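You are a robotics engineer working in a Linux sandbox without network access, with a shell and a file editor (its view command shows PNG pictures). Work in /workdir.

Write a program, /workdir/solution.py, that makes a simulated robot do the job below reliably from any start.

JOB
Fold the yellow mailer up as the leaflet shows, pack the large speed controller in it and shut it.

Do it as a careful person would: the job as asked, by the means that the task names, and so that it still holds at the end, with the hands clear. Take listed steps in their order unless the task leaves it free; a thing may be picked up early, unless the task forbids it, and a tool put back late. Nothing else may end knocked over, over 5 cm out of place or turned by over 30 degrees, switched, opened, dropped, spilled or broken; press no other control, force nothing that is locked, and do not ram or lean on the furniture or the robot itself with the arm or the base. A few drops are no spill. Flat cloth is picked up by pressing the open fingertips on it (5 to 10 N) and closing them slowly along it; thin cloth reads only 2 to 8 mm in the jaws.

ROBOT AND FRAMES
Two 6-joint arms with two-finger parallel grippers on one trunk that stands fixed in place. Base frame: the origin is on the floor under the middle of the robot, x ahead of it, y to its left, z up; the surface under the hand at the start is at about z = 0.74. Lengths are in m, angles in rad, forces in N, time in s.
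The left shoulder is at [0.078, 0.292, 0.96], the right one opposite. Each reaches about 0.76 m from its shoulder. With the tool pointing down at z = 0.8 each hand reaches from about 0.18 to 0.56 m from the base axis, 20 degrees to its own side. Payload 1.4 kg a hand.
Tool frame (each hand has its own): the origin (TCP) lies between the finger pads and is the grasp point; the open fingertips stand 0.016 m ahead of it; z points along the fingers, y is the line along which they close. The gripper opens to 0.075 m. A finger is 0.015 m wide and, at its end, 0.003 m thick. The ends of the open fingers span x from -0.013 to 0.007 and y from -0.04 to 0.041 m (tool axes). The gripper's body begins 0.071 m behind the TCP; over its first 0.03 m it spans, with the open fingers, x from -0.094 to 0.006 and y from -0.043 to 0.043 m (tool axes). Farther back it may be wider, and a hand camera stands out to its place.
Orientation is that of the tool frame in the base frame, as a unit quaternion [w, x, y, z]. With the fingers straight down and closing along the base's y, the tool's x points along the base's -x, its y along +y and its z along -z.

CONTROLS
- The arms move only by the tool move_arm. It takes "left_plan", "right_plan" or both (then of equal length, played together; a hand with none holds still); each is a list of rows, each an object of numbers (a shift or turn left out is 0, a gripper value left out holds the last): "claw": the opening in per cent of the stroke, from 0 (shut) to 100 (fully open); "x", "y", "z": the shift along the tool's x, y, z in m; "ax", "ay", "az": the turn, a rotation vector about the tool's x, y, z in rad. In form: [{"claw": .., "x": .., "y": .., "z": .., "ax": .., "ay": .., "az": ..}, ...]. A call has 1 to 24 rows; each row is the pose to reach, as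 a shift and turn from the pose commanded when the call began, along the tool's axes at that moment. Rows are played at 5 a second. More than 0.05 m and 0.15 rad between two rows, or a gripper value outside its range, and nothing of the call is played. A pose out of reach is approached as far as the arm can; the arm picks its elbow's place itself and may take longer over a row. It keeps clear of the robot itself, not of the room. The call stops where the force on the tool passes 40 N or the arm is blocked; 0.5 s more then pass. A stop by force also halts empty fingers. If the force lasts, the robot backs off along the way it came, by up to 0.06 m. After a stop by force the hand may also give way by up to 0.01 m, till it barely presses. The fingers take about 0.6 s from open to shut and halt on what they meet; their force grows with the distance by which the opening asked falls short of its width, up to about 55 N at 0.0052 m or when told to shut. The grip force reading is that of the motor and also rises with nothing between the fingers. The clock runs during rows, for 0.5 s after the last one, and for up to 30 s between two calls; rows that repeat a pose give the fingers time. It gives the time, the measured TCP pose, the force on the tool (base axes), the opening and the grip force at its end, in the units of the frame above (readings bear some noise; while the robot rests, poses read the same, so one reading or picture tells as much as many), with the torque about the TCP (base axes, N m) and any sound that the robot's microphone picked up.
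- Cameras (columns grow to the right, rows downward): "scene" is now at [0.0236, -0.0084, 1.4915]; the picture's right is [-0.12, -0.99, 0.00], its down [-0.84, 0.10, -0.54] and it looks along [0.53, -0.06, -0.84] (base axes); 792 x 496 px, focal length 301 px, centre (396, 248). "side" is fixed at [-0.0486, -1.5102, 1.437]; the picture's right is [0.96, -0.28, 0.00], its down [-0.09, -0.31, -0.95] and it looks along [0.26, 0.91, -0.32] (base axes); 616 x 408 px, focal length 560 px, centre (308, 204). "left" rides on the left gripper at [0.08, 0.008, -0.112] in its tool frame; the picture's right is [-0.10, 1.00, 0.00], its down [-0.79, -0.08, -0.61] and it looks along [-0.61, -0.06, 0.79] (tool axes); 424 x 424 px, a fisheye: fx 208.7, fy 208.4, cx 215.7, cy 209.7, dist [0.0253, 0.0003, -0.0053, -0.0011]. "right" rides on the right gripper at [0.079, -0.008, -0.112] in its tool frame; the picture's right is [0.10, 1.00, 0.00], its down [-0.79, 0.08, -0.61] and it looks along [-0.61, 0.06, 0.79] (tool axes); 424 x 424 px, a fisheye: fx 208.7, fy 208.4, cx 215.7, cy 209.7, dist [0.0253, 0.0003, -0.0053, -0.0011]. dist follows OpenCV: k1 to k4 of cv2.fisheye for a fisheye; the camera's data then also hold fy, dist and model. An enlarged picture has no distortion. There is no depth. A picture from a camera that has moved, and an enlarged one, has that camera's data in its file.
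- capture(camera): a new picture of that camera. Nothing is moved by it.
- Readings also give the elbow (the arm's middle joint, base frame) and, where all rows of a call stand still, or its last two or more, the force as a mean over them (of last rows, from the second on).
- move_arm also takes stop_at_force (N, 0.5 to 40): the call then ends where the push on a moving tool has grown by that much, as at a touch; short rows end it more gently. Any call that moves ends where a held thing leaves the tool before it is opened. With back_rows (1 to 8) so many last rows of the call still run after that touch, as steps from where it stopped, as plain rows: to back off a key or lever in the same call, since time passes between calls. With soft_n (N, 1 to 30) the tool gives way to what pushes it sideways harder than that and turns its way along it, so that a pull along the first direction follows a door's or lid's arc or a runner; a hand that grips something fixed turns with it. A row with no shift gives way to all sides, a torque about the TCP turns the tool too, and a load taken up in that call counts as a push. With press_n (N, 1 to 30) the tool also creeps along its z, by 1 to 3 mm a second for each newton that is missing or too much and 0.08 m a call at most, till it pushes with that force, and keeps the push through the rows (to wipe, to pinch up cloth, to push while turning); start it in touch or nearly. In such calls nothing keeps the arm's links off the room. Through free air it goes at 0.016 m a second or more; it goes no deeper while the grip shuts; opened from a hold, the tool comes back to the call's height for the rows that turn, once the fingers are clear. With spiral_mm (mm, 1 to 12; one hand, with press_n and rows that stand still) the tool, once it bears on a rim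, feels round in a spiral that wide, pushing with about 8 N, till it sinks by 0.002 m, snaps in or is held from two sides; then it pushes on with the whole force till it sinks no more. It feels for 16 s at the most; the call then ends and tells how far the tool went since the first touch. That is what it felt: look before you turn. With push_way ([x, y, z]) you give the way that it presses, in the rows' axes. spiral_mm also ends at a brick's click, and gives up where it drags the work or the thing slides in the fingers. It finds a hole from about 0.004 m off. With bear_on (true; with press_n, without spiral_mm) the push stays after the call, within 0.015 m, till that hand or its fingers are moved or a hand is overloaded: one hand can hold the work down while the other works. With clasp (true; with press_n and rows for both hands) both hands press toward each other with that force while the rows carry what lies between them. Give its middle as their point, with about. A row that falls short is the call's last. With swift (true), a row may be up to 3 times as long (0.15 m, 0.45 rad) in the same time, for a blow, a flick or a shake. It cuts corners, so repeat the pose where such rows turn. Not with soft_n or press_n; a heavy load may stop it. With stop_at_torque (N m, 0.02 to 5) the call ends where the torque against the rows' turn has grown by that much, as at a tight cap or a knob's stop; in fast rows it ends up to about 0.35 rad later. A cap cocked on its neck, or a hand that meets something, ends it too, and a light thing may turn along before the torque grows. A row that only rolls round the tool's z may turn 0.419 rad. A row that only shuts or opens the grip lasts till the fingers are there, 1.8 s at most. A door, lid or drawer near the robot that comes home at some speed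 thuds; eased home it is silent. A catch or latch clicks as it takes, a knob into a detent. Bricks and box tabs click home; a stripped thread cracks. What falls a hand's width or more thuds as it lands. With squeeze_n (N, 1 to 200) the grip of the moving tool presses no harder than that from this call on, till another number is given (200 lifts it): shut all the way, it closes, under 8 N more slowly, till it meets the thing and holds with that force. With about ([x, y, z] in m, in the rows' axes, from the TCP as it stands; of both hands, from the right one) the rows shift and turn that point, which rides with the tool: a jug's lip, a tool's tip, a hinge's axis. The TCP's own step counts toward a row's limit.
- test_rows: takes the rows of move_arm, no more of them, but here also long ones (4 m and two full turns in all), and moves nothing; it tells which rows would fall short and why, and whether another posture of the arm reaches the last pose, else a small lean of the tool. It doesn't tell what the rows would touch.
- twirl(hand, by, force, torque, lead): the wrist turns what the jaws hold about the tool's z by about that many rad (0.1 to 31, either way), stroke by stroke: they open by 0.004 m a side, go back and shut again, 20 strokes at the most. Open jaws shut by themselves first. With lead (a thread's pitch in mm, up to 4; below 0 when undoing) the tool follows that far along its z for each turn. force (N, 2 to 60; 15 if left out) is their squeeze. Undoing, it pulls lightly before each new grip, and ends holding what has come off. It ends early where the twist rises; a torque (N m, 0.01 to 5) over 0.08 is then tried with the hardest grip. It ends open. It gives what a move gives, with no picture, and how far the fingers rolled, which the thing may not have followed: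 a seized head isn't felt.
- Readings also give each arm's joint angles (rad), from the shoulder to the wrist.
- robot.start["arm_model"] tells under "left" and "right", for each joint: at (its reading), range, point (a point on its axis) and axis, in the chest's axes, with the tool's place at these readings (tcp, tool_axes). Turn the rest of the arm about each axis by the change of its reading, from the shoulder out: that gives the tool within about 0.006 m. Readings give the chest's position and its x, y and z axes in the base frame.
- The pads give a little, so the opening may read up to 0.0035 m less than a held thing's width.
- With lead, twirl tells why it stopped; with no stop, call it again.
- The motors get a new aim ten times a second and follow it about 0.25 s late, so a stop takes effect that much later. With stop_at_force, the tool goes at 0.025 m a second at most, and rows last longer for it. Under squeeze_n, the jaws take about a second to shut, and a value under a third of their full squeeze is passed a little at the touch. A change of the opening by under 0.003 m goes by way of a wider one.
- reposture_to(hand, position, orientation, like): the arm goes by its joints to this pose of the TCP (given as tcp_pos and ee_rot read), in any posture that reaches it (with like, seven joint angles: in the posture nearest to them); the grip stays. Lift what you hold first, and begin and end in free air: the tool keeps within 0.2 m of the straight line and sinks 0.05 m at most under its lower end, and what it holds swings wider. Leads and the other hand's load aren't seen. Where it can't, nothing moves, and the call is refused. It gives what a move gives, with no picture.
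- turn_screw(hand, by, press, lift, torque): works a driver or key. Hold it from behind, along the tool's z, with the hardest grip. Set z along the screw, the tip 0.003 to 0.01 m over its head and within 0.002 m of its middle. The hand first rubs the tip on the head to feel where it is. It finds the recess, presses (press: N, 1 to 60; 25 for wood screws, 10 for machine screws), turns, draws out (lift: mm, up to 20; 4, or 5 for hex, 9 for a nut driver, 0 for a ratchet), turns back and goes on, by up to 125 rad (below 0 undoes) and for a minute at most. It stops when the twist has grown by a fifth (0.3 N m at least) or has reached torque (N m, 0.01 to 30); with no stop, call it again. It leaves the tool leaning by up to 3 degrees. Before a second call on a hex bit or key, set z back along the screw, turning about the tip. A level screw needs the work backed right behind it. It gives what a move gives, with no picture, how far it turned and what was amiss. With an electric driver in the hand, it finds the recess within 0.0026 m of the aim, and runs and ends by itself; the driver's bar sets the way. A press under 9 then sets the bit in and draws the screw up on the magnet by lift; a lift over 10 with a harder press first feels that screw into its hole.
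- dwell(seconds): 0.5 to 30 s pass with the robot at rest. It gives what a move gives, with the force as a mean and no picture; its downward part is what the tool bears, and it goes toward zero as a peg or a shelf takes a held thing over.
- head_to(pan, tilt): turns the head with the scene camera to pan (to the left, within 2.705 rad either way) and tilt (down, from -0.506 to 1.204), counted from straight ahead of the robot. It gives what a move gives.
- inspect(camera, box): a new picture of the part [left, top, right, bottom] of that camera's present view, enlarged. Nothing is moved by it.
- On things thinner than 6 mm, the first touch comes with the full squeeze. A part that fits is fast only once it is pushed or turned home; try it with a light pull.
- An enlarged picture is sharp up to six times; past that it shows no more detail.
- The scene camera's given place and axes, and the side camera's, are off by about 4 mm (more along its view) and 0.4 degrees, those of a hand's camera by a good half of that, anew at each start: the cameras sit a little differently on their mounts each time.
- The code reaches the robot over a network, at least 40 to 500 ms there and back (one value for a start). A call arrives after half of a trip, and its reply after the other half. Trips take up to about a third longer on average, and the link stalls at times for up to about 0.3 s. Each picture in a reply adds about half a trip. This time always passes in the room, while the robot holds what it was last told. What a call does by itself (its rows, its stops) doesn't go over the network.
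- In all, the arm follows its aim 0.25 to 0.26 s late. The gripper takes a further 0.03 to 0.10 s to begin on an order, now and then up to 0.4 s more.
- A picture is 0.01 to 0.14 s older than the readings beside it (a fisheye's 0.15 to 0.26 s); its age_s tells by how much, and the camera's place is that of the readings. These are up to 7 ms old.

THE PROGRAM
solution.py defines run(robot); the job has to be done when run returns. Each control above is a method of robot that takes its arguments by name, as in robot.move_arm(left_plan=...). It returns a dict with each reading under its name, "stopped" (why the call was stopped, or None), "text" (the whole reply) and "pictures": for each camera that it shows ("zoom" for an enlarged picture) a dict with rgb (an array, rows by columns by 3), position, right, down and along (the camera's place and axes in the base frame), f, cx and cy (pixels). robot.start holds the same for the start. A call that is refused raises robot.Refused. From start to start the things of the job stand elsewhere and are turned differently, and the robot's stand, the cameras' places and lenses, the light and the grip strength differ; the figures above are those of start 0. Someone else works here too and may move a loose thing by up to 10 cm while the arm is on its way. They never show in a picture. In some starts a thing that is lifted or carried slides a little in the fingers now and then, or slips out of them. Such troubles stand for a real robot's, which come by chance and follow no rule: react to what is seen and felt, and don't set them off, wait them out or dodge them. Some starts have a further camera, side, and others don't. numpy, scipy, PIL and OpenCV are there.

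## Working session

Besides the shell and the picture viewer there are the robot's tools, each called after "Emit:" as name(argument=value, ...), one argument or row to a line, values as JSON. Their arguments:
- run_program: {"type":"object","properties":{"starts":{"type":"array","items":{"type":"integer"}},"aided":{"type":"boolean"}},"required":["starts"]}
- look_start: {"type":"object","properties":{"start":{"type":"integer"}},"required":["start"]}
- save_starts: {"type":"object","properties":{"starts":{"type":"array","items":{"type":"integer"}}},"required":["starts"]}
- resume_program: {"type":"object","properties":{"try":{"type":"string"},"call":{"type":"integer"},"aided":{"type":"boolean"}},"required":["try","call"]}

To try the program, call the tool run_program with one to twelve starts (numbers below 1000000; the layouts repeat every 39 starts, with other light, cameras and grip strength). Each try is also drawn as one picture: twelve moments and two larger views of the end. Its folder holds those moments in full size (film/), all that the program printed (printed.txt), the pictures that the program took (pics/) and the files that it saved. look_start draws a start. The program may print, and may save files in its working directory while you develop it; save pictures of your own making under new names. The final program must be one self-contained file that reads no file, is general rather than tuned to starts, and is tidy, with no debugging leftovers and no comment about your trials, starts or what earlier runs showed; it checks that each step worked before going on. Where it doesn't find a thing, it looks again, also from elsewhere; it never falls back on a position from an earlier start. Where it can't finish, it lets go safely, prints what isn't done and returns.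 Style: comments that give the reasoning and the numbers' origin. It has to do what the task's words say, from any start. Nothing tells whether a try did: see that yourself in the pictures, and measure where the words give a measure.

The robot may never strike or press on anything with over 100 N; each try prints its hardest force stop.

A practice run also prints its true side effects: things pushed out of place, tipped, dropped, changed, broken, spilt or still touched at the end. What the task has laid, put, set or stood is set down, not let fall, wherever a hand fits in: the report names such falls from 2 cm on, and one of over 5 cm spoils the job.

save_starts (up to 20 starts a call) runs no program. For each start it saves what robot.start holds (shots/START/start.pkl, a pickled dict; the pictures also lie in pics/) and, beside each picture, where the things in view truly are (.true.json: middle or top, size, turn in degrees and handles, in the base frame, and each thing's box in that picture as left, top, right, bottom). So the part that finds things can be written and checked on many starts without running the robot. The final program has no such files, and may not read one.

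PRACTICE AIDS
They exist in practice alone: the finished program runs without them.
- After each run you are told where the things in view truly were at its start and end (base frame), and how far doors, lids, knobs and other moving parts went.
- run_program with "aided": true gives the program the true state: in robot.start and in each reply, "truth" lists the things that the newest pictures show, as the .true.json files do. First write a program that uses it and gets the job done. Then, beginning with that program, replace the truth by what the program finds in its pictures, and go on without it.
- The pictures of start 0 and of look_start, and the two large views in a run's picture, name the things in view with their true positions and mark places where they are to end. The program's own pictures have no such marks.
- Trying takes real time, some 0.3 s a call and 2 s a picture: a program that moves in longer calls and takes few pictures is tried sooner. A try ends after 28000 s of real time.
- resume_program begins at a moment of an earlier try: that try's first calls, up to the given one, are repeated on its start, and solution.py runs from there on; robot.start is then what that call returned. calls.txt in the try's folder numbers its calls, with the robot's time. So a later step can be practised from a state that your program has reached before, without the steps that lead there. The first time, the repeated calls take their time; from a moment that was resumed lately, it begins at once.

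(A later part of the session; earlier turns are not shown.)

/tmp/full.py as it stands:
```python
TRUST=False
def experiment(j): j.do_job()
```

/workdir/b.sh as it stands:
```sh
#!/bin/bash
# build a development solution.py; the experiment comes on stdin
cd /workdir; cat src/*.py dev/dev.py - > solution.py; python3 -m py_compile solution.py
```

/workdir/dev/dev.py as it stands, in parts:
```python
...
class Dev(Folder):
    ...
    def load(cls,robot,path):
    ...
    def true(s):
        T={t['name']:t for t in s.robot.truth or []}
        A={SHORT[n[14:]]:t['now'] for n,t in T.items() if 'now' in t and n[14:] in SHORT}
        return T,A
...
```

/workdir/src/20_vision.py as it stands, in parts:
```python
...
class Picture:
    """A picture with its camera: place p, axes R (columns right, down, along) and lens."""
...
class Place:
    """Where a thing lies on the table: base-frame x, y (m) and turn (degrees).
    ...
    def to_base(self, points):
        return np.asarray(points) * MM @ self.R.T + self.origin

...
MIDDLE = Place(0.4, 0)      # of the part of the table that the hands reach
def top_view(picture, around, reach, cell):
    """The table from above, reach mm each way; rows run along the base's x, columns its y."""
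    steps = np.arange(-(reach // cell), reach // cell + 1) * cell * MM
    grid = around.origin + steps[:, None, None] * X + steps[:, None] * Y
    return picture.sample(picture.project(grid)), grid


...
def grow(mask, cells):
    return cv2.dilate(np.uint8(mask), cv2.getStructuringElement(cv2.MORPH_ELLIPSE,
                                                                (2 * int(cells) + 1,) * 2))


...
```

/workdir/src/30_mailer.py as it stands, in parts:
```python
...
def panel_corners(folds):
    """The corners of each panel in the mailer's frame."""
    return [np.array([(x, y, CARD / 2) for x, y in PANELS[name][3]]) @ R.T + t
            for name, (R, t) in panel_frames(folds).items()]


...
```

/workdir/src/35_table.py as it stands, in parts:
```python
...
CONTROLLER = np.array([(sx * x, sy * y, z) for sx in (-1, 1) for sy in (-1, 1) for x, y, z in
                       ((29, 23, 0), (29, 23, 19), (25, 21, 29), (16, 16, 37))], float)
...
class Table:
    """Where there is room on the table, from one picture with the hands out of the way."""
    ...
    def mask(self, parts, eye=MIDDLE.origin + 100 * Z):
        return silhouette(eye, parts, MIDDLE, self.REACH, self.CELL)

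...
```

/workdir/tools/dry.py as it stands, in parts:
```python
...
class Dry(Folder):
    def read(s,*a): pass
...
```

View /tmp/v.png

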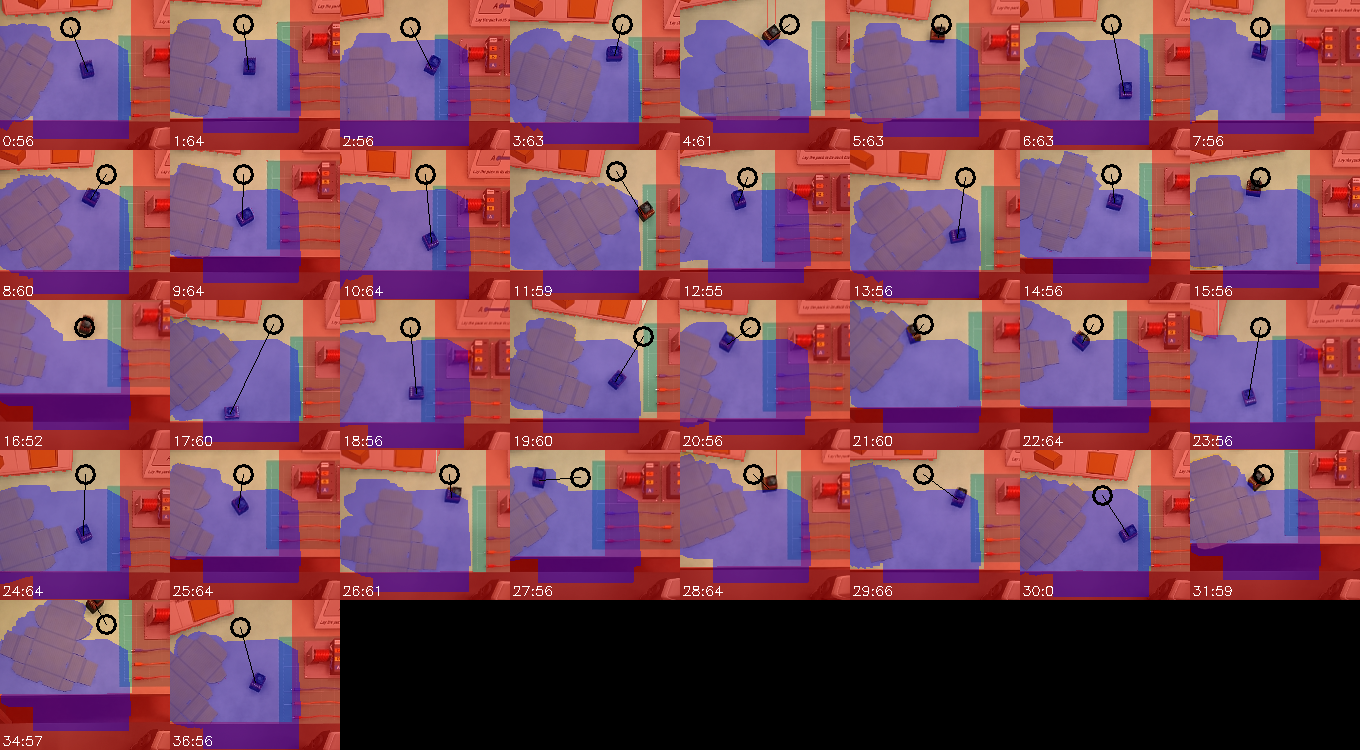

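```bash
cd /workdir && cat src/35_table.py && cat tools/spots.py
```

```text
# ---------------------------------------------------------------- the controller and the table

# Corners of the controller's black base, red heat sink and fan (half length, half width, top).
CONTROLLER = np.array([(sx * x, sy * y, z) for sx in (-1, 1) for sy in (-1, 1) for x, y, z in
                       ((29, 23, 0), (29, 23, 19), (25, 21, 29), (16, 16, 37))], float)
FAN_HUB = np.array([(x, y, 37) for x in (-8, 8) for y in (-8, 8)], float)


def is_red(rgb):
    return rgb[..., 0] > 1.8 * rgb[..., 1] + 12


def is_black_or_red(rgb):
    """Both are far poorer in green than the table and the mat; so is card in the shade."""
    _, g, b = np.moveaxis(rgb, -1, 0)
    light = np.percentile(g, 75)
    return (g < 0.45 * light) & ~(is_yellow(rgb) & (g - b > 0.08 * light))


def spot_controller(picture):
    """The middles of the three patches most like the controller: small, dark, partly red."""
    view, grid = top_view(picture, MIDDLE, 450, 3)
    dark, red = np.float32(is_black_or_red(view)), np.float32(is_red(view))
    core, wide = cv2.blur(dark, (15, 15)), cv2.blur(dark, (41, 41))
    score = core - wide + np.interp(cv2.blur(red, (15, 15)), (0, 0.1, 0.5, 0.7), (-1, 0, 0, -1))
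    for _ in range(3):
        behind = grid[np.unravel_index(score.argmax(), score.shape)]
        score[np.linalg.norm(grid - behind, axis=-1) < 0.05] = -2
        # Its middle is 19 mm above the table, so nearer to the camera than the patch it hides.
        yield Place(*(behind + (picture.p - behind) * 19 * MM / (picture.p[2] - TABLE))[:2])


def fit_controller(picture, around, reach):
    """The controller's place within reach mm of around, or None if it isn't there."""
    share, place = match_silhouette(picture, is_black_or_red, [CONTROLLER], around,
                                    range(0, 180, 3), reach, 1)
    # A third of it looks red, but not the hub of its fan; a motor is red in the middle.
    red = is_red(top_view(picture, place, 80, 1)[0])
    whole, hub = (red[silhouette(picture.p, [place.to_base(part)], place, 80, 1) > 0].mean()
                  for part in (CONTROLLER, FAN_HUB))
    return place if share > 0.55 and 0.08 < whole < 0.55 and hub < 0.5 else None


class Table:
    """Where there is room on the table, from one picture with the hands out of the way."""

    REACH, CELL = 480, 4

    def __init__(self, picture, blank, controller):
        view, self.grid = top_view(picture, MIDDLE, self.REACH, self.CELL)
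        xs, self.ys = self.grid[:, 0, 0], self.grid[0, :, 1]
        parts = [blank.to_base(corners) for corners in panel_corners({})]
        ours = grow(self.mask(parts + [controller.to_base(CONTROLLER)], picture.p), 3) > 0
        beige = np.median(view[(grow(ours, 5) > 0) & ~ours], axis=0)
        r, g, b = np.moveaxis(view / beige, -1, 0)
        mat = cv2.medianBlur(np.uint8((g > 1.3 * r) & (g > 0.3)), 5) > 0
        # The bare table is smooth; print, edges and other things show sharp contrast.
        sharp = cv2.morphologyEx(g, cv2.MORPH_GRADIENT, np.ones((3, 3))) > 0.3 * g
        odd = (g < 0.3) | (np.abs(b - g) > 0.25 * g) | (r > 1.25 * g)
        self.taken = (sharp | odd) & ~ours & (grow(np.uint8(mat), 1) == 0)
        ahead = (np.abs(self.ys - 0.08) < 0.24) & ~ours & ~mat
        off_table = (self.taken & ahead).sum(axis=1) > 0.5 * ahead.sum(axis=1)
        # The table's near edge, the mat's left edge, and along y the nearest thing behind.
        self.near = xs[(xs < 0.36) & off_table].max(initial=0.19)
        self.right = self.ys[(mat.sum(axis=0) > 15) & (self.ys < 0)].max(initial=-0.45)
        by_mat = xs[:, None] < xs[mat.sum(axis=1) > 5].max(initial=1) + 0.01
        behind = self.taken & (xs > 0.5)[:, None] & ~(by_mat & (self.ys < self.right + 0.01))
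        self.far = np.where(behind.any(axis=0), xs[behind.argmax(axis=0)], xs[-1])
        # What only looks bare beyond these bounds is not; of the mat, only the rim is free.
        self.taken |= ((xs[:, None] <= self.near) | (xs[:, None] >= self.far)
                       | by_mat & (self.ys < self.right - 0.05))

    def mask(self, parts, eye=MIDDLE.origin + 100 * Z):
        return silhouette(eye, parts, MIDDLE, self.REACH, self.CELL)

    def room_behind(self, points):
        """How far (m) these points could go away from the robot."""
        return np.min(np.interp(points[:, 1], self.ys, self.far) - points[:, 0])

    def route(self, start, end):
        """Places that lead the flat blank from start to end, clear of the mat and the leaflet."""
        angle, way = wrap(end.yaw - start.yaw), end.origin - start.origin
        count = 1 + int(max(abs(angle) / 10, np.linalg.norm(way) / 0.03))
        places = [start]
        for part in np.arange(1, count) / count:
            x, y, _ = start.origin + part * way
            yaw = start.yaw + part * angle
            y += max(0, self.right + 0.015 - Place(x, y, yaw).to_base(RIM_POINTS)[:, 1].min())
            x += np.clip(self.room_behind(Place(x, y, yaw).to_base(RIM_POINTS)) - 0.025, -0.05, 0)
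            places.append(Place(x, y, yaw))
        return places + [end]
import sys;A=sys.argv[1:];__name__='x'
exec(open('/workdir/tools/dry.py').read())
ims=[]
for n in [int(a) for a in A] or range(39):
    try: P=pickle.load(open(f'/workdir/tables/{n}.pkl','rb'))
    except OSError: continue
    st=pickle.load(open(f'/workdir/shots/{n}/start.pkl','rb'))
    j=Dry(FakeRobot(st));j.bad={};j.out=[];j.env=[];j.scene=Picture(st['pictures']['scene']);vars(j.scene).update(P['pic']);j.scene.rgb=np.float32(j.scene.rgb)
    d=json.load(open(f'/workdir/shots/{n}/pics/000_scene.true.json'));d=d if isinstance(d,list) else d['things'];T={t['name']:t for t in d}
    j.place,j.controller=[Place(*T[k]['centre'][:2],T[k]['yaw']) for k in('yellow mailer','large speed controller')]
    fit_controller=lambda *a:j.controller
    j.survey();b,f,r=j.stations();route=j.table.route(j.place,b);c0=j.controller
    j.clear_controller(route,[b,f,r]);T=j.table;cl=j.clearance(route,[b,f,r])
    v=top_view(j.scene,MIDDLE,T.REACH,T.CELL)[0];w=np.clip(v*170/np.percentile(v,80),0,255).astype("u1");w[T.taken]=w[T.taken]*.55+(110,0,0);w[cl==0]=w[cl==0]*.6+(0,0,100)
    px=lambda c:np.unravel_index(np.linalg.norm(T.grid-c.origin,axis=-1).argmin(),cl.shape)[::-1]
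    cv2.line(w,px(c0),px(j.controller),(0,0,0),1);cv2.circle(w,px(j.controller),9,(0,0,0),2)
    w=w[40:190,:170][::-1,::-1].copy();cv2.putText(w,'%d:%d'%(n,cl[px(j.controller)[::-1]]),(2,145),0,.45,(255,255,255),1);ims.append(w)
while len(ims)%8: ims.append(ims[0]*0)
cv2.imwrite('/tmp/v.png',np.vstack([np.hstack(ims[i:i+8]) for i in range(0,len(ims),8)])[...,::-1])
```

```bash
cd /workdir && cat > /tmp/m.py <<'EOF'
import sys;__name__='x'
exec(open('/workdir/tools/dry.py').read())
ims=[]
for n in (30,19,26,5):
    P=pickle.load(open(f'/workdir/tables/{n}.pkl','rb'))
    st=pickle.load(open(f'/workdir/shots/{n}/start.pkl','rb'))
    sc=Picture(st['pictures']['scene']);vars(sc).update(P['pic']);sc.rgb=np.float32(sc.rgb)
    d=json.load(open(f'/workdir/shots/{n}/pics/000_scene.true.json'));d=d if isinstance(d,list) else d['things'];T={t['name']:t for t in d}
    blank,controller=[Place(*T[k]['centre'][:2],T[k]['yaw']) for k in('yellow mailer','large speed controller')]
    t=Table(sc,blank,controller)
    view,grid=top_view(sc,MIDDLE,480,4);xs=grid[:,0,0]
    parts = [blank.to_base(corners) for corners in panel_corners({})]
    ours = grow(t.mask(parts + [controller.to_base(CONTROLLER)], sc.p), 3) > 0
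    beige = np.median(view[(grow(ours, 5) > 0) & ~ours], axis=0)
    r, g, b = np.moveaxis(view / beige, -1, 0)
    mat = cv2.medianBlur(np.uint8((g > 1.3 * r) & (g > 0.3)), 5) > 0
    print(n,t.right,[(round(x,3),int(c)) for x,c in zip(xs,mat.sum(1)) if c>0][::4],[ (k,T[k]['centre'][:2],T[k]['size']) for k in T if 'mat' in k])
    print(np.round(t.far[::6],2))
    w=np.clip(view*170/np.percentile(view,80),0,255).astype('u1');w2=w.copy();w2[mat]=(255,0,255)
    ims.append(np.vstack([w[40:190,:170][::-1,::-1],w2[40:190,:170][::-1,::-1]]))
cv2.imwrite('/tmp/v.png',cv2.resize(np.hstack(ims),None,fx=1.6,fy=1.6)[...,::-1])
EOF
python3 /tmp/m.py | cut -c1-600
```

```text
30 -0.276 [(np.float64(0.192), 50), (np.float64(0.208), 47), (np.float64(0.224), 47), (np.float64(0.24), 52), (np.float64(0.256), 52), (np.float64(0.272), 31), (np.float64(0.288), 52), (np.float64(0.304), 51), (np.float64(0.32), 52), (np.float64(0.336), 51), (np.float64(0.352), 51), (np.float64(0.368), 52), (np.float64(0.384), 25), (np.float64(0.4), 24), (np.float64(0.416), 24), (np.float64(0.432), 24), (np.float64(0.448), 24), (np.float64(0.464), 24), (np.float64(0.48), 25), (np.float64(0.496), 25), (np.float64(0.512), 26), (np.float64(0.528), 51)] []
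[0.88 0.88 0.88 0.88 0.88 0.88 0.88 0.88 0.88 0.68 0.59 0.56 0.56 0.56
 0.56 0.56 0.56 0.57 0.58 0.58 0.57 0.58 0.58 0.58 0.58 0.59 0.59 0.59
 0.6  0.72 0.88 0.88 0.88 0.88 0.88 0.88 0.88 0.88 0.88 0.88 0.88]
19 -0.34 [(np.float64(0.232), 34), (np.float64(0.248), 36), (np.float64(0.264), 23), (np.float64(0.28), 36), (np.float64(0.296), 36), (np.float64(0.312), 30), (np.float64(0.328), 31), (np.float64(0.344), 36), (np.float64(0.36), 36), (np.float64(0.376), 36), (np.float64(0.392), 36), (np.float64(0.408), 36), (np.float64(0.424), 26), (np.float64(0.44), 25), (np.float64(0.456), 25), (np.float64(0.472), 25), (np.float64(0.488), 25), (np.float64(0.504), 25), (np.float64(0.52), 25), (np.float64(0.536), 25), (np.float64(0.552), 25), (np.float64(0.568), 27)] []
[0.88 0.88 0.88 0.88 0.88 0.88 0.88 0.58 0.58 0.58 0.59 0.59 0.59 0.6
 0.6  0.6  0.61 0.62 0.62 0.62 0.62 0.63 0.63 0.64 0.64 0.87 0.88 0.88
 0.88 0.88 0.88 0.88 0.88 0.88 0.88 0.88 0.88 0.88 0.88 0.88 0.88]
26 -0.336 [(np.float64(0.188), 17), (np.float64(0.204), 37), (np.float64(0.22), 30), (np.float64(0.236), 37), (np.float64(0.252), 37), (np.float64(0.268), 19), (np.float64(0.284), 37), (np.float64(0.3), 37), (np.float64(0.316), 37), (np.float64(0.332), 37), (np.float64(0.348), 37), (np.float64(0.364), 37), (np.float64(0.38), 24), (np.float64(0.396), 24), (np.float64(0.412), 24), (np.float64(0.428), 24), (np.float64(0.444), 25), (np.float64(0.46), 24), (np.float64(0.476), 24), (np.float64(0.492), 24), (np.float64(0.508), 24), (np.float64(0.524), 37)] []
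[0.88 0.88 0.88 0.88 0.88 0.88 0.88 0.88 0.88 0.88 0.84 0.74 0.64 0.58
 0.59 0.59 0.59 0.59 0.6  0.59 0.6  0.6  0.6  0.6  0.6  0.6  0.6  0.61
 0.61 0.61 0.61 0.7  0.81 0.88 0.88 0.88 0.88 0.88 0.88 0.88 0.88]
5 -0.228 [(np.float64(0.236), 61), (np.float64(0.252), 63), (np.float64(0.268), 29), (np.float64(0.284), 63), (np.float64(0.3), 63), (np.float64(0.316), 46), (np.float64(0.332), 55), (np.float64(0.348), 63), (np.float64(0.364), 63), (np.float64(0.38), 64), (np.float64(0.396), 64), (np.float64(0.412), 64), (np.float64(0.428), 26), (np.float64(0.444), 24), (np.float64(0.46), 24), (np.float64(0.476), 24), (np.float64(0.492), 25), (np.float64(0.508), 25), (np.float64(0.524), 25), (np.float64(0.54), 24), (np.float64(0.556), 25), (np.float64(0.572), 53)] []
[0.88 0.88 0.88 0.88 0.88 0.88 0.88 0.88 0.88 0.88 0.88 0.88 0.88 0.88
 0.77 0.63 0.6  0.6  0.6  0.6  0.61 0.62 0.62 0.62 0.62 0.63 0.63 0.63
 0.63 0.64 0.64 0.65 0.65 0.66 0.75 0.85 0.88 0.88 0.88 0.88 0.88]
```

View /tmp/v.png

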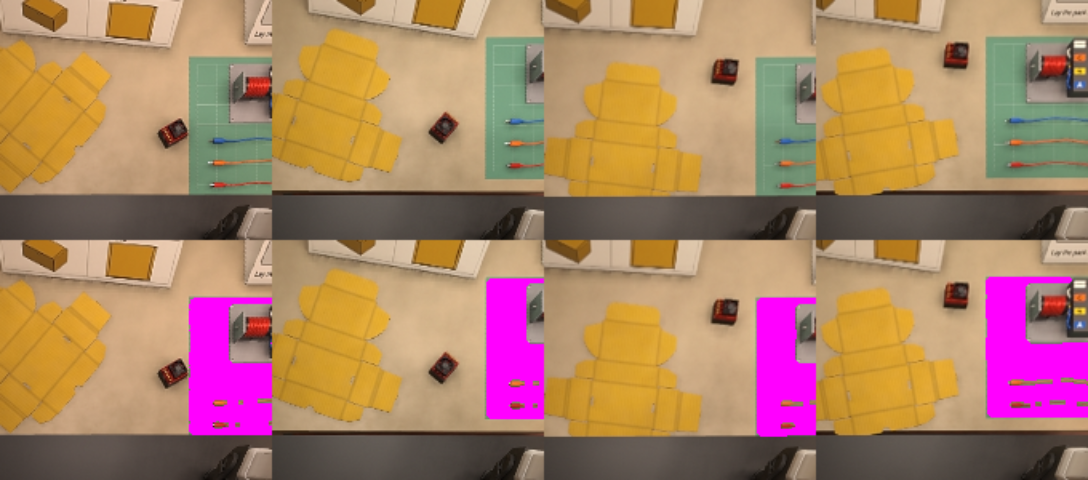

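```bash
cd /workdir && cat src/40_job.py; python3 tools/spots.py 30 19 26
```

```text
# ---------------------------------------------------------------- looking and plain moves

def hand(bearing, outward=0, backward=0):
    """A hand's axes in the mailer's frame.

    It points down with its camera toward bearing (degrees from x: 270 is toward the robot, 360
    outward); then its body leans by so many degrees toward x and toward y.  The fingers are
    straight on the camera's side and widen by 94 mm on the other, so that side needs room.
    """
    return rot(np.radians([-backward, outward, 0])) @ turn(Z, bearing) @ np.diag([1.0, -1, -1])


def angles(name, low, high):
    """Choices for one fold, for Bench.see."""
    return [{name: angle} for angle in range(low, high + 1, 3)]


class Bench(Motion):
    """Knows where things are, and how to put the hands on them."""

    def __init__(self, robot):
        super().__init__(robot)
        self.scene = self.table = self.place = self.controller = None
        self.scene_error = np.zeros(6)
        self.bad_grasps = 0
        self.folds = dict.fromkeys(PANELS, 0.0)

    def overview(self):
        self.scene = Picture(self.robot.capture(camera="scene")["pictures"]["scene"])
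        self.scene.nudge(self.scene_error)
        return self.scene

    def close_up(self, points, margin):
        """An enlarged scene picture that holds these base-frame points."""
        pixels = self.scene.project(points)
        low = np.clip(pixels.min(axis=0) - margin, 0, self.scene.size - 20)
        high = np.clip(pixels.max(axis=0) + margin, low + 20, self.scene.size)
        reply = self.robot.inspect(camera="scene", box=[int(v) for v in (*low, *high)])
        picture = Picture(reply["pictures"]["zoom"])
        picture.nudge(self.scene_error)
        return picture

    def hand_picture(self, h):
        picture = Picture(self.robot.capture(camera=h)["pictures"][h])
        picture.p, picture.R = self.arms[h].camera_pose()
        return picture

    def spot_mailer(self):
        """The mailer's rough place, anywhere on the table."""
        return match_silhouette(self.overview(), is_yellow, panel_corners(self.folds), MIDDLE,
                                range(-180, 180, 3), 480, 5)[1]

    def find_blank(self):
        """Find the flat blank, and correct the scene camera by it."""
        self.scene_error = np.zeros(6)
        place = self.spot_mailer()
        picture = self.close_up(place.to_base(RIM_POINTS), 12)
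        p, R = picture.p, picture.R
        place, share = fit_blank(picture, place, (30, 15, 6, 3), free_camera=True)
        if share < 0.3:
            raise Failed("the flat mailer is not to be seen")
        self.place, self.scene_error = place, np.r_[picture.p - p, rotvec(picture.R @ R.T)]

    def find_controller(self):
        """Find the controller anywhere on the table; if need be, with the hands elsewhere."""
        def guesses():
            for aside in (None, 0.52, 0.3):
                if aside:
                    self.park(aside=aside)
                if self.controller:
                    yield self.controller
                yield from spot_controller(self.overview())
        for rough in guesses():
            picture = self.close_up(rough.to_base(CONTROLLER), 45)
            self.controller = fit_controller(picture, rough, 40)
            if self.controller:
                return
        raise Failed("the speed controller is not to be seen")

    def see(self, *choices):
        """Measure the mailer's place and folds; each of choices lists folds to pick from."""
        corners = np.vstack([np.vstack(panel_corners({**self.folds, **choice}))
                             for choice in [{}] + sum(choices, [])[::5]])
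        # A crease that has never been bent stays flat; a bent one is slack by some degrees.
        doubts = {name: 8 if abs(angle) > 2 else 1 for name, angle in self.folds.items()}
        doubts["floor"] = 3 if 2 < self.folds["back"] < 70 else 0.1
        for aside in (None, 0.38, 0.52):
            if aside:
                self.park(aside=aside)
                self.place = self.spot_mailer()
            picture = self.close_up(self.place.to_base(corners), 20)
            view = fit_mailer(picture, self.place, {**self.folds, "floor": 0}, doubts, choices)
            if view.share_found() > 0.4:
                self.place, self.folds = view.place, view.folds
                return
        raise Failed("the mailer is not to be seen as it should be")

    def calibrate(self, h, count):
        """Learn an arm's errors from what its camera sees of the flat blank in varied poses."""
        arm = self.arms[h]
        arm.sightings = []
        # Over the blank, or as near to it as this arm comes with ease.
        y = min(self.place.y, 0.16) if h == "right" else np.clip(self.place.y, 0.03, 0.25)
        over = Place(np.clip(self.place.x, 0.32, 0.39), y, -90)
        for x, y, z, bearing, outward, backward in (
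                (0, 60, 130, 290, 0, 0), (30, 20, 110, 340, 35, 0), (-20, 80, 90, 270, 10, -20),
                (60, 0, 90, 300, 40, 10), (0, 30, 80, 360, 0, 10), (80, 60, 90, 320, 20, -25),
                (20, 60, 80, 250, 30, 0), (0, 20, 70, 310, 10, 0), (100, 0, 80, 270, 0, -10)):
            goal = self.at(h, (x, y, z), hand(bearing, outward, backward), place=over)
            if len(arm.sightings) < count and self.reach(goal) is not None:
                self.swing(goal)
                picture = self.hand_picture(h)
                reaches = (35, 25, 14, 7, 3, 3) if len(arm.sightings) < 2 else (10, 5, 3, 3)
                if fit_camera(picture, self.place, reaches) > 100:
                    arm.learn(picture.p, picture.R)
        self.park(h)

    def at(self, h, p, R, gap=0, push=(0, 0, 0), finger=None, place=None):
        """A goal in the mailer's frame, given as for the right hand and mirrored for the left.

        With finger, p is not between the fingertips but on the one that lies that way.
        """
        if finger is not None:
            p = p - R[:, 1] * np.sign(R[:, 1] @ finger) * gap / 2
        place, mirror = place or self.place, np.array([SIDE[h], 1, 1])
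        R = mirror[:, None] * R * [1, SIDE[h], 1]
        return Goal(h, place.to_base(mirror * p), place.R @ R, gap, place.R @ (mirror * push))

    def tips(self, h, finger=(0, 0, 0)):
        """Where a hand's fingertips are, or one of them, in the terms of at."""
        (p, R), mirror = self.arms[h].pose(), np.array([SIDE[h], 1, 1])
        across = R[:, 1] @ self.place.R * mirror
        return (self.place.to_own(p) * mirror
                + across * np.sign(across @ finger) * self.arms[h].width / 2)

    def beside(self, goal, shift):
        """A goal without force, shifted from this one in the terms of at."""
        return goal.but(self.place.R @ np.multiply(shift, [SIDE[goal.hand], 1, 1]), push=(0, 0, 0))

    def park(self, *hands, aside=0.38):
        """Take the hands out of the scene camera's way; a wall stands just beyond the left one."""
        self.swing(*(Goal(h, [0.28, min(-SIDE[h] * aside, 0.38), 0.98], hand(180, -8))
                     for h in hands or HANDS))

    def ready(self, *hands):
        """Hold the hands beside the mailer, clear of its raised lid and of the view on it."""
        self.swing(*(self.at(h, (230, -30, 120), hand(360, 25, -10)) for h in hands or HANDS))

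    def press(self, force, *goals, above=45, within=5):
        """Set hands down from above, gently, and then bear down with force."""
        self.swing(*(goal.but(above * Z) for goal in goals))
        self.move(70, *(goal.but(7 * Z) for goal in goals), free=True)
        self.settle(*(goal.hand for goal in goals), within=within)
        self.move(15, *([goal.but(push=-part * force * Z) for part in (0, 0.5, 1)]
                        for goal in goals))

    def lift(self, *hands, by=50):
        """Ease off, then rise."""
        goals = [self.arms[h].goal for h in hands]
        self.move(70, *([goal.but(push=goal.push * part) for part in (0.6, 0.3, 0.1, 0)]
                        + [self.beside(goal, by * Z)] for goal in goals))

    def work(self, speed, path, brace=0.6):
        """Move one hand while the other, bearing on the mailer, takes up its sideways push."""
        held = self.arms[OTHER[path[0].hand]].goal
        self.move(speed, path,
                  [held.but(push=[*-brace * goal.push[:2], held.push[2]]) for goal in path])

    def back_off(self):
        """After trouble: set down what is carried, let go, and draw the hands up and aside."""
        self.options = {}
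        with suppress(Failed):
            self.ramp({h: (arm.reading, arm.gap) for h, arm in self.arms.items()})
        self.options = {"squeeze_n": 200}
        for h, arm in sorted(self.arms.items(), key=lambda item: -item[1].pose()[0][2]):
            now = Goal(h, *arm.pose(), arm.gap)
            if self.carrying and arm.width > 30:
                self.carrying = False
                now = now.but(p=[*now.p[:2], TABLE + 12 * MM])
                self.options["stop_at_force"] = 12
                with suppress(Failed):
                    self.move(25, now)
            gap = min(STROKE, arm.width + 45) if arm.width > 1.5 else 0
            back = -now.R[:, 2]
            for way in (90 * back, 30 * back + 50 * Z, 60 * Z, 50 * (X + Z), 30 * back, 0 * Z):
                with suppress(Failed):
                    self.move(60, [now.but(gap=gap), now.but(way, gap=gap)])
                    break
        self.carrying = False
        self.ready() if self.folds["back"] > 20 else self.park()

    def ensure(self, what, done, step, look, tries=3):
        """Do a step and look at the outcome, again if need be, till it is done."""
        trouble = "it did not stay so"
        for _ in range(tries):
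            if done():
                return
            try:
                step()
            except (Failed, self.robot.Refused) as error:
                trouble = error
                self.back_off()
            look()
        if not done():
            raise Failed(f"could not {what}: {trouble}")


# ---------------------------------------------------------------- making room

# Places on the flat blank (mm) where a fingertip has card all round, by the length of the panel.
# A panel rubs on the table at its corners: the longer it is, the worse one finger turns it.
SPOTS = [(np.array([side * x, y, 6]), length) for length, xs, ys in (
    (48, [100], (-75, 75)), (90, [92], [160]), (100, (110, 167), (-24, 0, 24)),
    (160, (18, 55), (-78, -25, 25, 78, 130, 180))) for side, x, y in product((-1, 1), xs, ys)]
# Round the mailer, the hands and their cameras come lower than the controller's top in here.
ELBOW_ROOM = np.array([(0, -200, 0), (380, -200, 0), (380, 60, 0), (300, 110, 0), (0, 110, 0)])
# Corners of a hand's body and camera (mm, from the fingertips, in the tool's axes).
HAND_CORNERS = np.array([(x, side * y, z) for side in (-1, 1) for x, y, z in
                         ((6, 63, -78), (-94, 63, -78), (100, 20, -120), (80, 20, -152))])


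class Mover(Bench):
    """Slides the mailer and carries the controller."""

    def reach_low(self, goal, room):
        """Joints for a goal by the table, if the hand can come down to it clear of the deck.

        The arms stand on a deck that reaches to z = 0.89 m, and the robot keeps its hands
        ahead of x = 0.18 m there.  It judges that by its readings, so this does too.
        """
        q = self.reach(goal)
        if q is None or self.reach(goal.but(65 * Z)) is None:
            return None
        p, R = self.arms[goal.hand].chain(q)[:2]
        x, _, z = (p + HAND_CORNERS * MM @ R.T).T
        return q if np.all((x > 0.18 + room * MM) | (z > 0.92)) else None

    def slide_path(self, h, places, longest):
        """Goals that take a fingertip along with the blank, from the best spot that allows it."""
        def drawback(option):
            return np.linalg.norm(middle.to_base(option[0]) - ideal) / MM + 0.5 * option[1]
        middle = places[len(places) // 2]
        # Far apart and on either side of the card's middle, the hands turn it most surely.
        ideal = middle.origin - SIDE[h] * 0.125 * Y
        for spot, length in sorted(SPOTS, key=drawback):
            points = [place.to_base(spot) for place in places]
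            # For each degree that it turns the card, a finger may creep ahead by 0.3 to 0.8 mm.
            crept = spot + ((0.1 + length / 230) * abs(wrap(places[-1].yaw - places[0].yaw))
                            * unit(places[0].to_own(points[1]) - spot))
            if (length > longest or cv2.pointPolygonTest(OUTLINE, tuple(crept[:2]), True) < 7
                    or not all(x > self.table.near + 0.025 and SIDE[h] * (place.y - y) > 0.06
                               for (x, y, _), place in zip(points, places))):
                continue
            # A hand that pushes its fingers ahead can jam like a door wedge: with the card's
            # friction of up to 0.7, it does so at a wedging of 1.4.
            best, least = None, 1.15
            for away, roll, lean in product((4, 16, -8, -20), (90, 60), (35, 44)):
                R = turn(Z, -90) @ hand(270 + roll * SIDE[h], lean * SIDE[h], away)
                path, worst = [Goal(h, p, R) for p in points], 0.6
                for goal, way in zip(path, unit(np.gradient(points, axis=0))):
                    q = self.reach_low(goal, 20)
                    worst = np.inf if q is None else max(worst, self.arms[h].wedging(q, way))
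                    if worst >= least:
                        break
                else:
                    best, least = path, worst
            if best:
                return best
        return None

    def slide_blank(self, route):
        """Slide the flat blank as far along its route as the hands reach in one stroke."""
        for longest, fewest in ((100, min(3, len(route))), (160, 2)):
            for count in range(min(len(route), 7), fewest - 1, -1):
                paths = [self.slide_path(h, route[:count], longest) for h in HANDS]
                if all(paths):
                    return self.slide(paths, route[count - 1])
        raise Failed("the hands do not reach the mailer")

    def slide(self, paths, end):
        """Press on the card with both hands, and take it along their paths to the place end.

        Fingers grip card twice as well as card grips the table, so it follows them.
        """
        self.press(7, *(path[0] for path in paths))
        arms = self.arms.values()
        aims = [arm.pose()[0] + path[-1].p - path[0].p for arm, path in zip(arms, paths)]
        ways = [unit(np.gradient([goal.p for goal in path], axis=0)) for path in paths]
        self.move(40, *([goal.but(push=4 * way - 7 * Z) for goal, way in zip(*both)]
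                        for both in zip(paths, ways)))
        for _ in range(2):      # the soft arms stop short, by 6 mm for each newton that they lack
            lags = [(aim - arm.pose()[0]) * [1, 1, 0] / MM for arm, aim in zip(arms, aims)]
            if np.abs(lags).max() > 3:
                self.move(40, *(arm.goal.but(push=arm.goal.push + np.clip(lag / 7, -1.5, 1.5))
                                for arm, lag in zip(arms, lags)))
        self.lift(*HANDS)
        self.place = end

    def grasps(self, place, leans, quarters=range(4)):
        """Goals for the open right hand round the controller at place, the handiest first."""
        toward_foot = self.arms["right"].points[0] - place.origin
        home = np.degrees(np.arctan2(toward_foot[1], toward_foot[0]))
        options = []
        for lean in leans:
            for quarter in quarters:
                way = turn(Z, place.yaw + 90 * quarter)
                # Low on its base, and off its middle toward the straight side of the fingers.
                goal = Goal("right", place.origin + way @ [9 * MM, 0, 10 * MM],
                            way @ hand(0, lean), STROKE)
                if self.reach_low(goal, 5) is not None:
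                    awkward = abs(wrap(place.yaw + 90 * quarter - home)) + 2 * abs(lean - 30)
                    options.append((awkward + 30 * (quarter % 2), lean, goal))
        return [option[1:] for option in sorted(options, key=lambda option: option[0])]

    def pick_controller(self, leans):
        """Grip the controller and lift it clear of the table; gives the hand's lean."""
        options = self.grasps(self.controller, leans)
        if not options:
            raise Failed("the speed controller is out of reach")
        lean, goal = options[self.bad_grasps % len(options)]
        self.swing(goal.but(65 * Z))
        # It may have been moved meanwhile, so the hand's own camera has the last word.
        seen = fit_controller(self.hand_picture("right"), self.controller, 25)
        if not seen:
            raise Failed("the speed controller is no longer where it was")
        self.bad_grasps += 1    # till it holds; so a grasp that fails is not simply repeated
        change = turn(Z, wrap(2 * (seen.yaw - self.controller.yaw)) / 2)
        goal = goal.but(p=seen.origin + change @ (goal.p - self.controller.origin),
                        R=change @ goal.R)
        self.move(60, goal.but(40 * Z), free=True)
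        self.settle("right")
        self.move(35, goal)
        if self.arms["right"].pose()[0][2] > goal.p[2] + 8 * MM:
            raise Failed("a finger came down on something")
        self.grip("right", 0, squeeze_n=35)
        if not 38 < self.arms["right"].width < 62:      # it is 46 mm wide and 58 mm long
            raise Failed("the fingers missed the speed controller")
        self.carrying, self.bad_grasps = True, 0
        self.move(40, goal.but(18 * Z, gap=0))
        return lean

    def set_controller_down(self, goal):
        self.move(40, goal.but(10 * Z, gap=0))
        self.move(15, [goal.but(gap=0), goal.but(gap=0, push=-4 * Z)])
        self.carrying, self.controller = False, Place(*goal.p[:2])
        gap = min(STROKE, self.arms["right"].width + 18)
        self.options = {"squeeze_n": 200}
        self.move(15, goal.but(gap=0))
        self.grip("right", gap)
        self.move(60, goal.but(65 * Z, gap=gap))

    def clearance(self, route, stations):
        """For each cell of the table, how far (mm) it is from the card's way and the work."""
        parts = [place.to_base(part) for place in route for part in panel_corners({})]
        needed = self.table.mask(parts + [place.to_base(ELBOW_ROOM) for place in stations])
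        return cv2.distanceTransform(1 - needed, cv2.DIST_L2, 5) * Table.CELL

    def clear_controller(self, route, stations):
        """Set the controller aside if it is in the way, or awkward to pack from where it lies."""
        clearance = self.clearance(route, stations)
        free = cv2.distanceTransform(np.uint8(~self.table.taken), cv2.DIST_L2, 5) * Table.CELL

        def best_spot(lean):
            """The hand's goal on the clearest free spot in reach; 40 mm clear all corners."""
            room, spots = np.minimum(clearance, free)[::3, ::3], self.table.grid[::3, ::3]
            far = np.linalg.norm((spots - self.arms["right"].points[0])[..., :2], axis=-1)
            handy = (far > 0.25) & (far < 0.46 + 0.2 * np.sin(np.radians(lean)))
            merit = np.minimum(room, 55) - 50 * np.linalg.norm(spots - [0.5, -0.1, TABLE], axis=-1)
            handy &= np.minimum(free, self.clearance([self.place], []))[::3, ::3] > 45
            for x, y, _ in spots[handy][np.argsort(-merit[handy])[:100]]:
                for _, goal in self.grasps(Place(x, y, 190), [lean], [0]):
                    return goal
            raise Failed("there is no free spot in reach")

        def is_aside():
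            cell = np.linalg.norm(self.table.grid - self.controller.origin, axis=-1).argmin()
            return self.grasps(self.controller, [30]) and (
                clearance.flat[cell] > 40
                or self.controller.near(Place(*best_spot(30).p[:2]), 25, 180))

        def set_aside():
            goal = best_spot(self.pick_controller([30, 15, 0, -15, -30, -36, -42, 42, 52]))
            self.move(80, goal.but(18 * Z, gap=0))
            self.set_controller_down(goal)
            self.park("right")
        self.ensure("set the speed controller aside", is_aside, set_aside, self.find_controller, 6)

    def survey(self):
        """Find the blank, the controller and the room on the table; look round if need be."""
        self.park()
        for pan in (0, 0.4, -0.4):
            self.robot.head_to(pan=pan, tilt=1.05)
            with suppress(Failed):
                self.find_blank()
                self.find_controller()
                self.table = Table(self.scene, self.place, self.controller)
                return
        raise Failed("could not find the flat mailer and the speed controller")

    def stations(self):
        """Where to lay the mailer for its back wall, for its front wall, and for the rest.

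        Both hands reach all of it when its lid points away from the robot and it lies a little
        to the left; the fingers need 215 mm of bare table beside its middle.
        """
        y = max(0.065, self.table.right + 0.215)
        behind = np.array([(x, 290 if x < 0 else 270, 0) for x in range(-180, 71, 10)])
        farthest = 0.36 + self.table.room_behind(Place(0.36, y, -90).to_base(behind))
        back = max(np.clip(farthest, 0.285, 0.35), self.table.near + 0.055)
        # The hand that pries the front wall is clear of the deck and within reach between
        # 0.33 and 0.41 m, and its outer finger must be well on the table or well off its edge.
        front = max(0.35, self.table.near + 0.122)
        if front > 0.39:
            front = self.table.near + 0.072
        return Place(back, y, -90), Place(front, y, -90), Place(0.395, 0.065, -87)

    def lay_out(self, station, later):
        """Bring the flat blank to its station, and calibrate both arms on it."""
        def stroke():
            route = self.table.route(self.place, station)
            self.clear_controller(route, [station, *later])
            self.slide_blank(route)
            self.park()

        def look():
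            self.find_blank()
            self.find_controller()
        for h in HANDS:
            self.calibrate(h, 4)
        for _ in range(3):
            self.ensure("slide the mailer into reach", lambda: self.place.near(station, 10, 4),
                        stroke, look, 12)
            self.clear_controller([station], [station, *later])
            for h in HANDS:
                self.calibrate(h, 9)
            before = self.place
            self.see()
            if self.place.near(before, 3, 1) and all(len(arm.sightings) >= 5
                                                     for arm in self.arms.values()):
                return
            look()
        raise Failed("could not calibrate the hands on the flat mailer")

    def shift(self, station):
        """Slide the partly folded mailer by its side walls, which still lie flat."""
        def stroke():
            # This far out, the hands miss the raised lid's wings; they lean the way they go.
            R = hand(360, 36, 14 if station.x > self.place.x else -2)
            self.slide([[self.at(h, (167, -10, 6), R, place=place)
                         for place in (self.place, station)] for h in HANDS], station)
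            self.ready()
        self.ensure("slide the mailer on", lambda: self.place.near(station, 10, 3.5),
                    stroke, self.see, 4)
```

View /tmp/v.png

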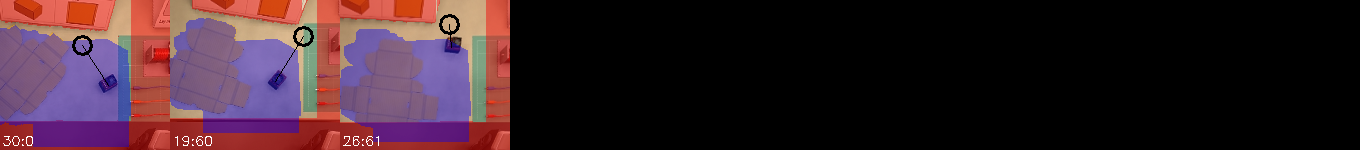

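```bash
cd /workdir && cat tools/spots.py | sed 's/^while len(ims)%8.*/free=cv2.distanceTransform(np.uint8(~T.taken), cv2.DIST_L2, 5)*4;room=np.minimum(cl,free);far=np.linalg.norm((T.grid-j.arms["right"].points[0])[...,:2],axis=-1);room[(far>0.6)|(far<0.25)]=0;k=np.unravel_index(room.argmax(),room.shape);print(room.max(),T.grid[k],far[k],j.arms["right"].points[0],j.grasps(Place(*T.grid[k][:2],190),[30],[0]))/; s/^cv2.imwrite.*/cv2.imwrite("\/tmp\/v.png",cv2.resize(ims[0],None,fx=4,fy=4,interpolation=0)[...,::-1])/' > /tmp/sp.py; python3 /tmp/sp.py 30
```

```text
44.0 [ 0.576 -0.284  0.74 ] 0.5162272687257039 [ 0.06002  -0.299976  0.919   ] [(30, <x.Goal object at 0x7f11be93c280>)]
```

View /tmp/v.png

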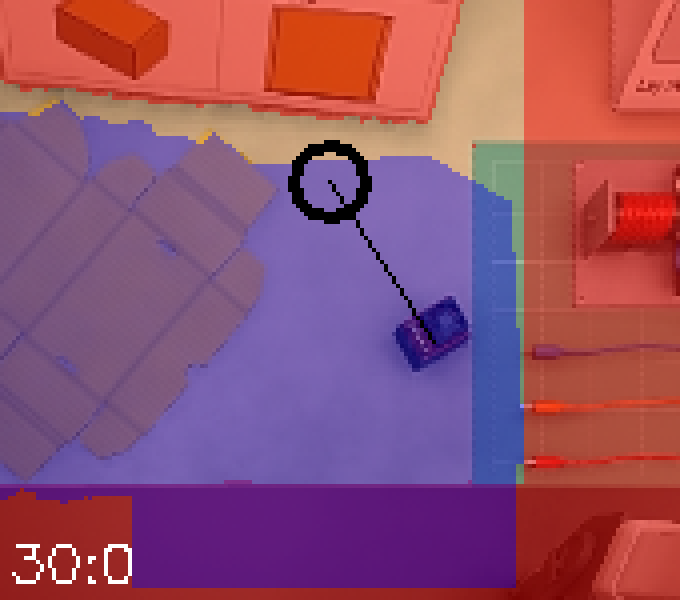

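```bash
cd /workdir && sed -i 's/> 5\].max(initial=1) + 0.01/> 5].max(initial=0) + 0.01/' src/35_table.py && python3 tools/spots.py && (timeout 500 python3 tools/dry.py 2>&1 | tail -8 | cut -c1-200)
```

```text
lim:park1083 7 [(1, 1), (1, 3), (1, 10)]
lim:set_controller_down1291 1 [(1, 17)]
table:pick_controller1273 1 [(5, 27)]
table:set_controller_down1285 1 [(5, 27)]
table:set_controller_down1289 1 [(5, 27)]
lim:calibrate1052 1 [(2, 31)]
```

View /tmp/v.png

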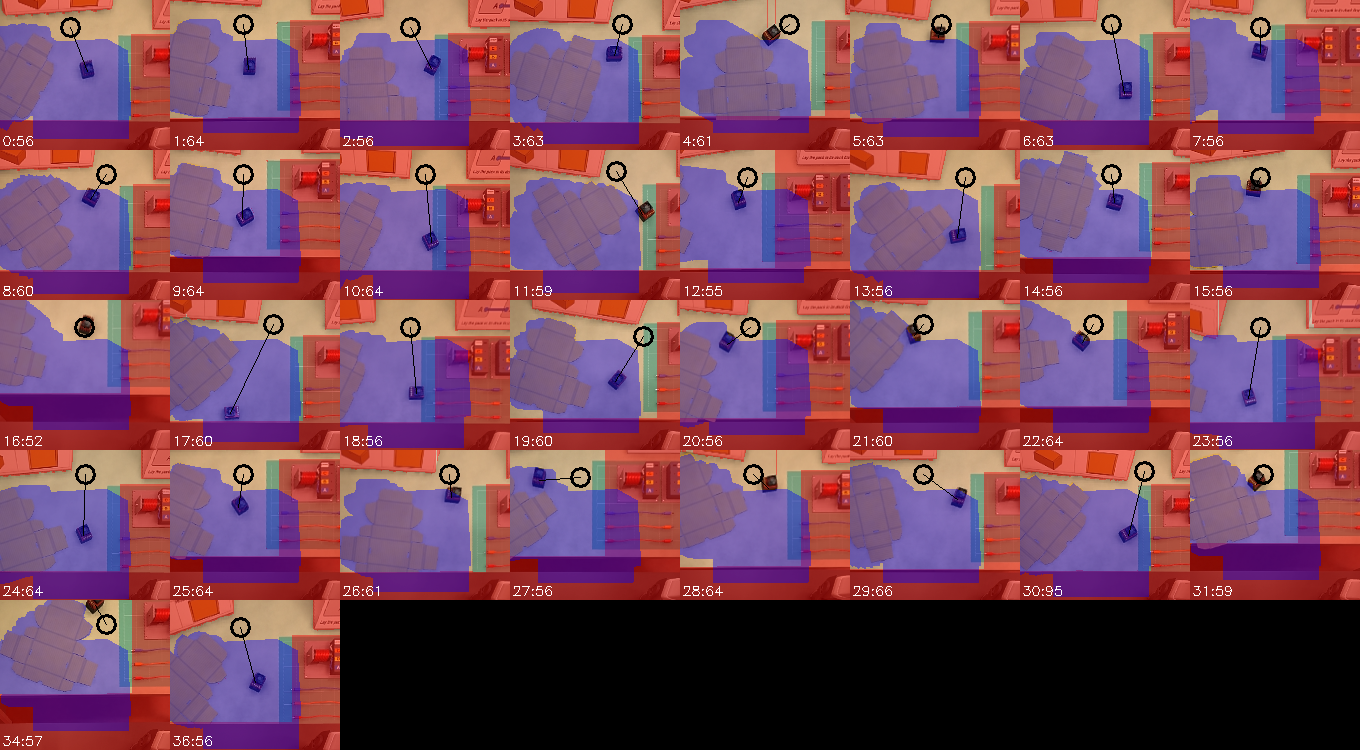

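```bash
cd /workdir && printf 'TRUST=False\ndef experiment(j): j.do_job()\n' > /tmp/full.py && ./b.sh < /tmp/full.py && python3 -c "import ast;ast.parse(open('solution.py').read())"
```

```text
(no output)
```

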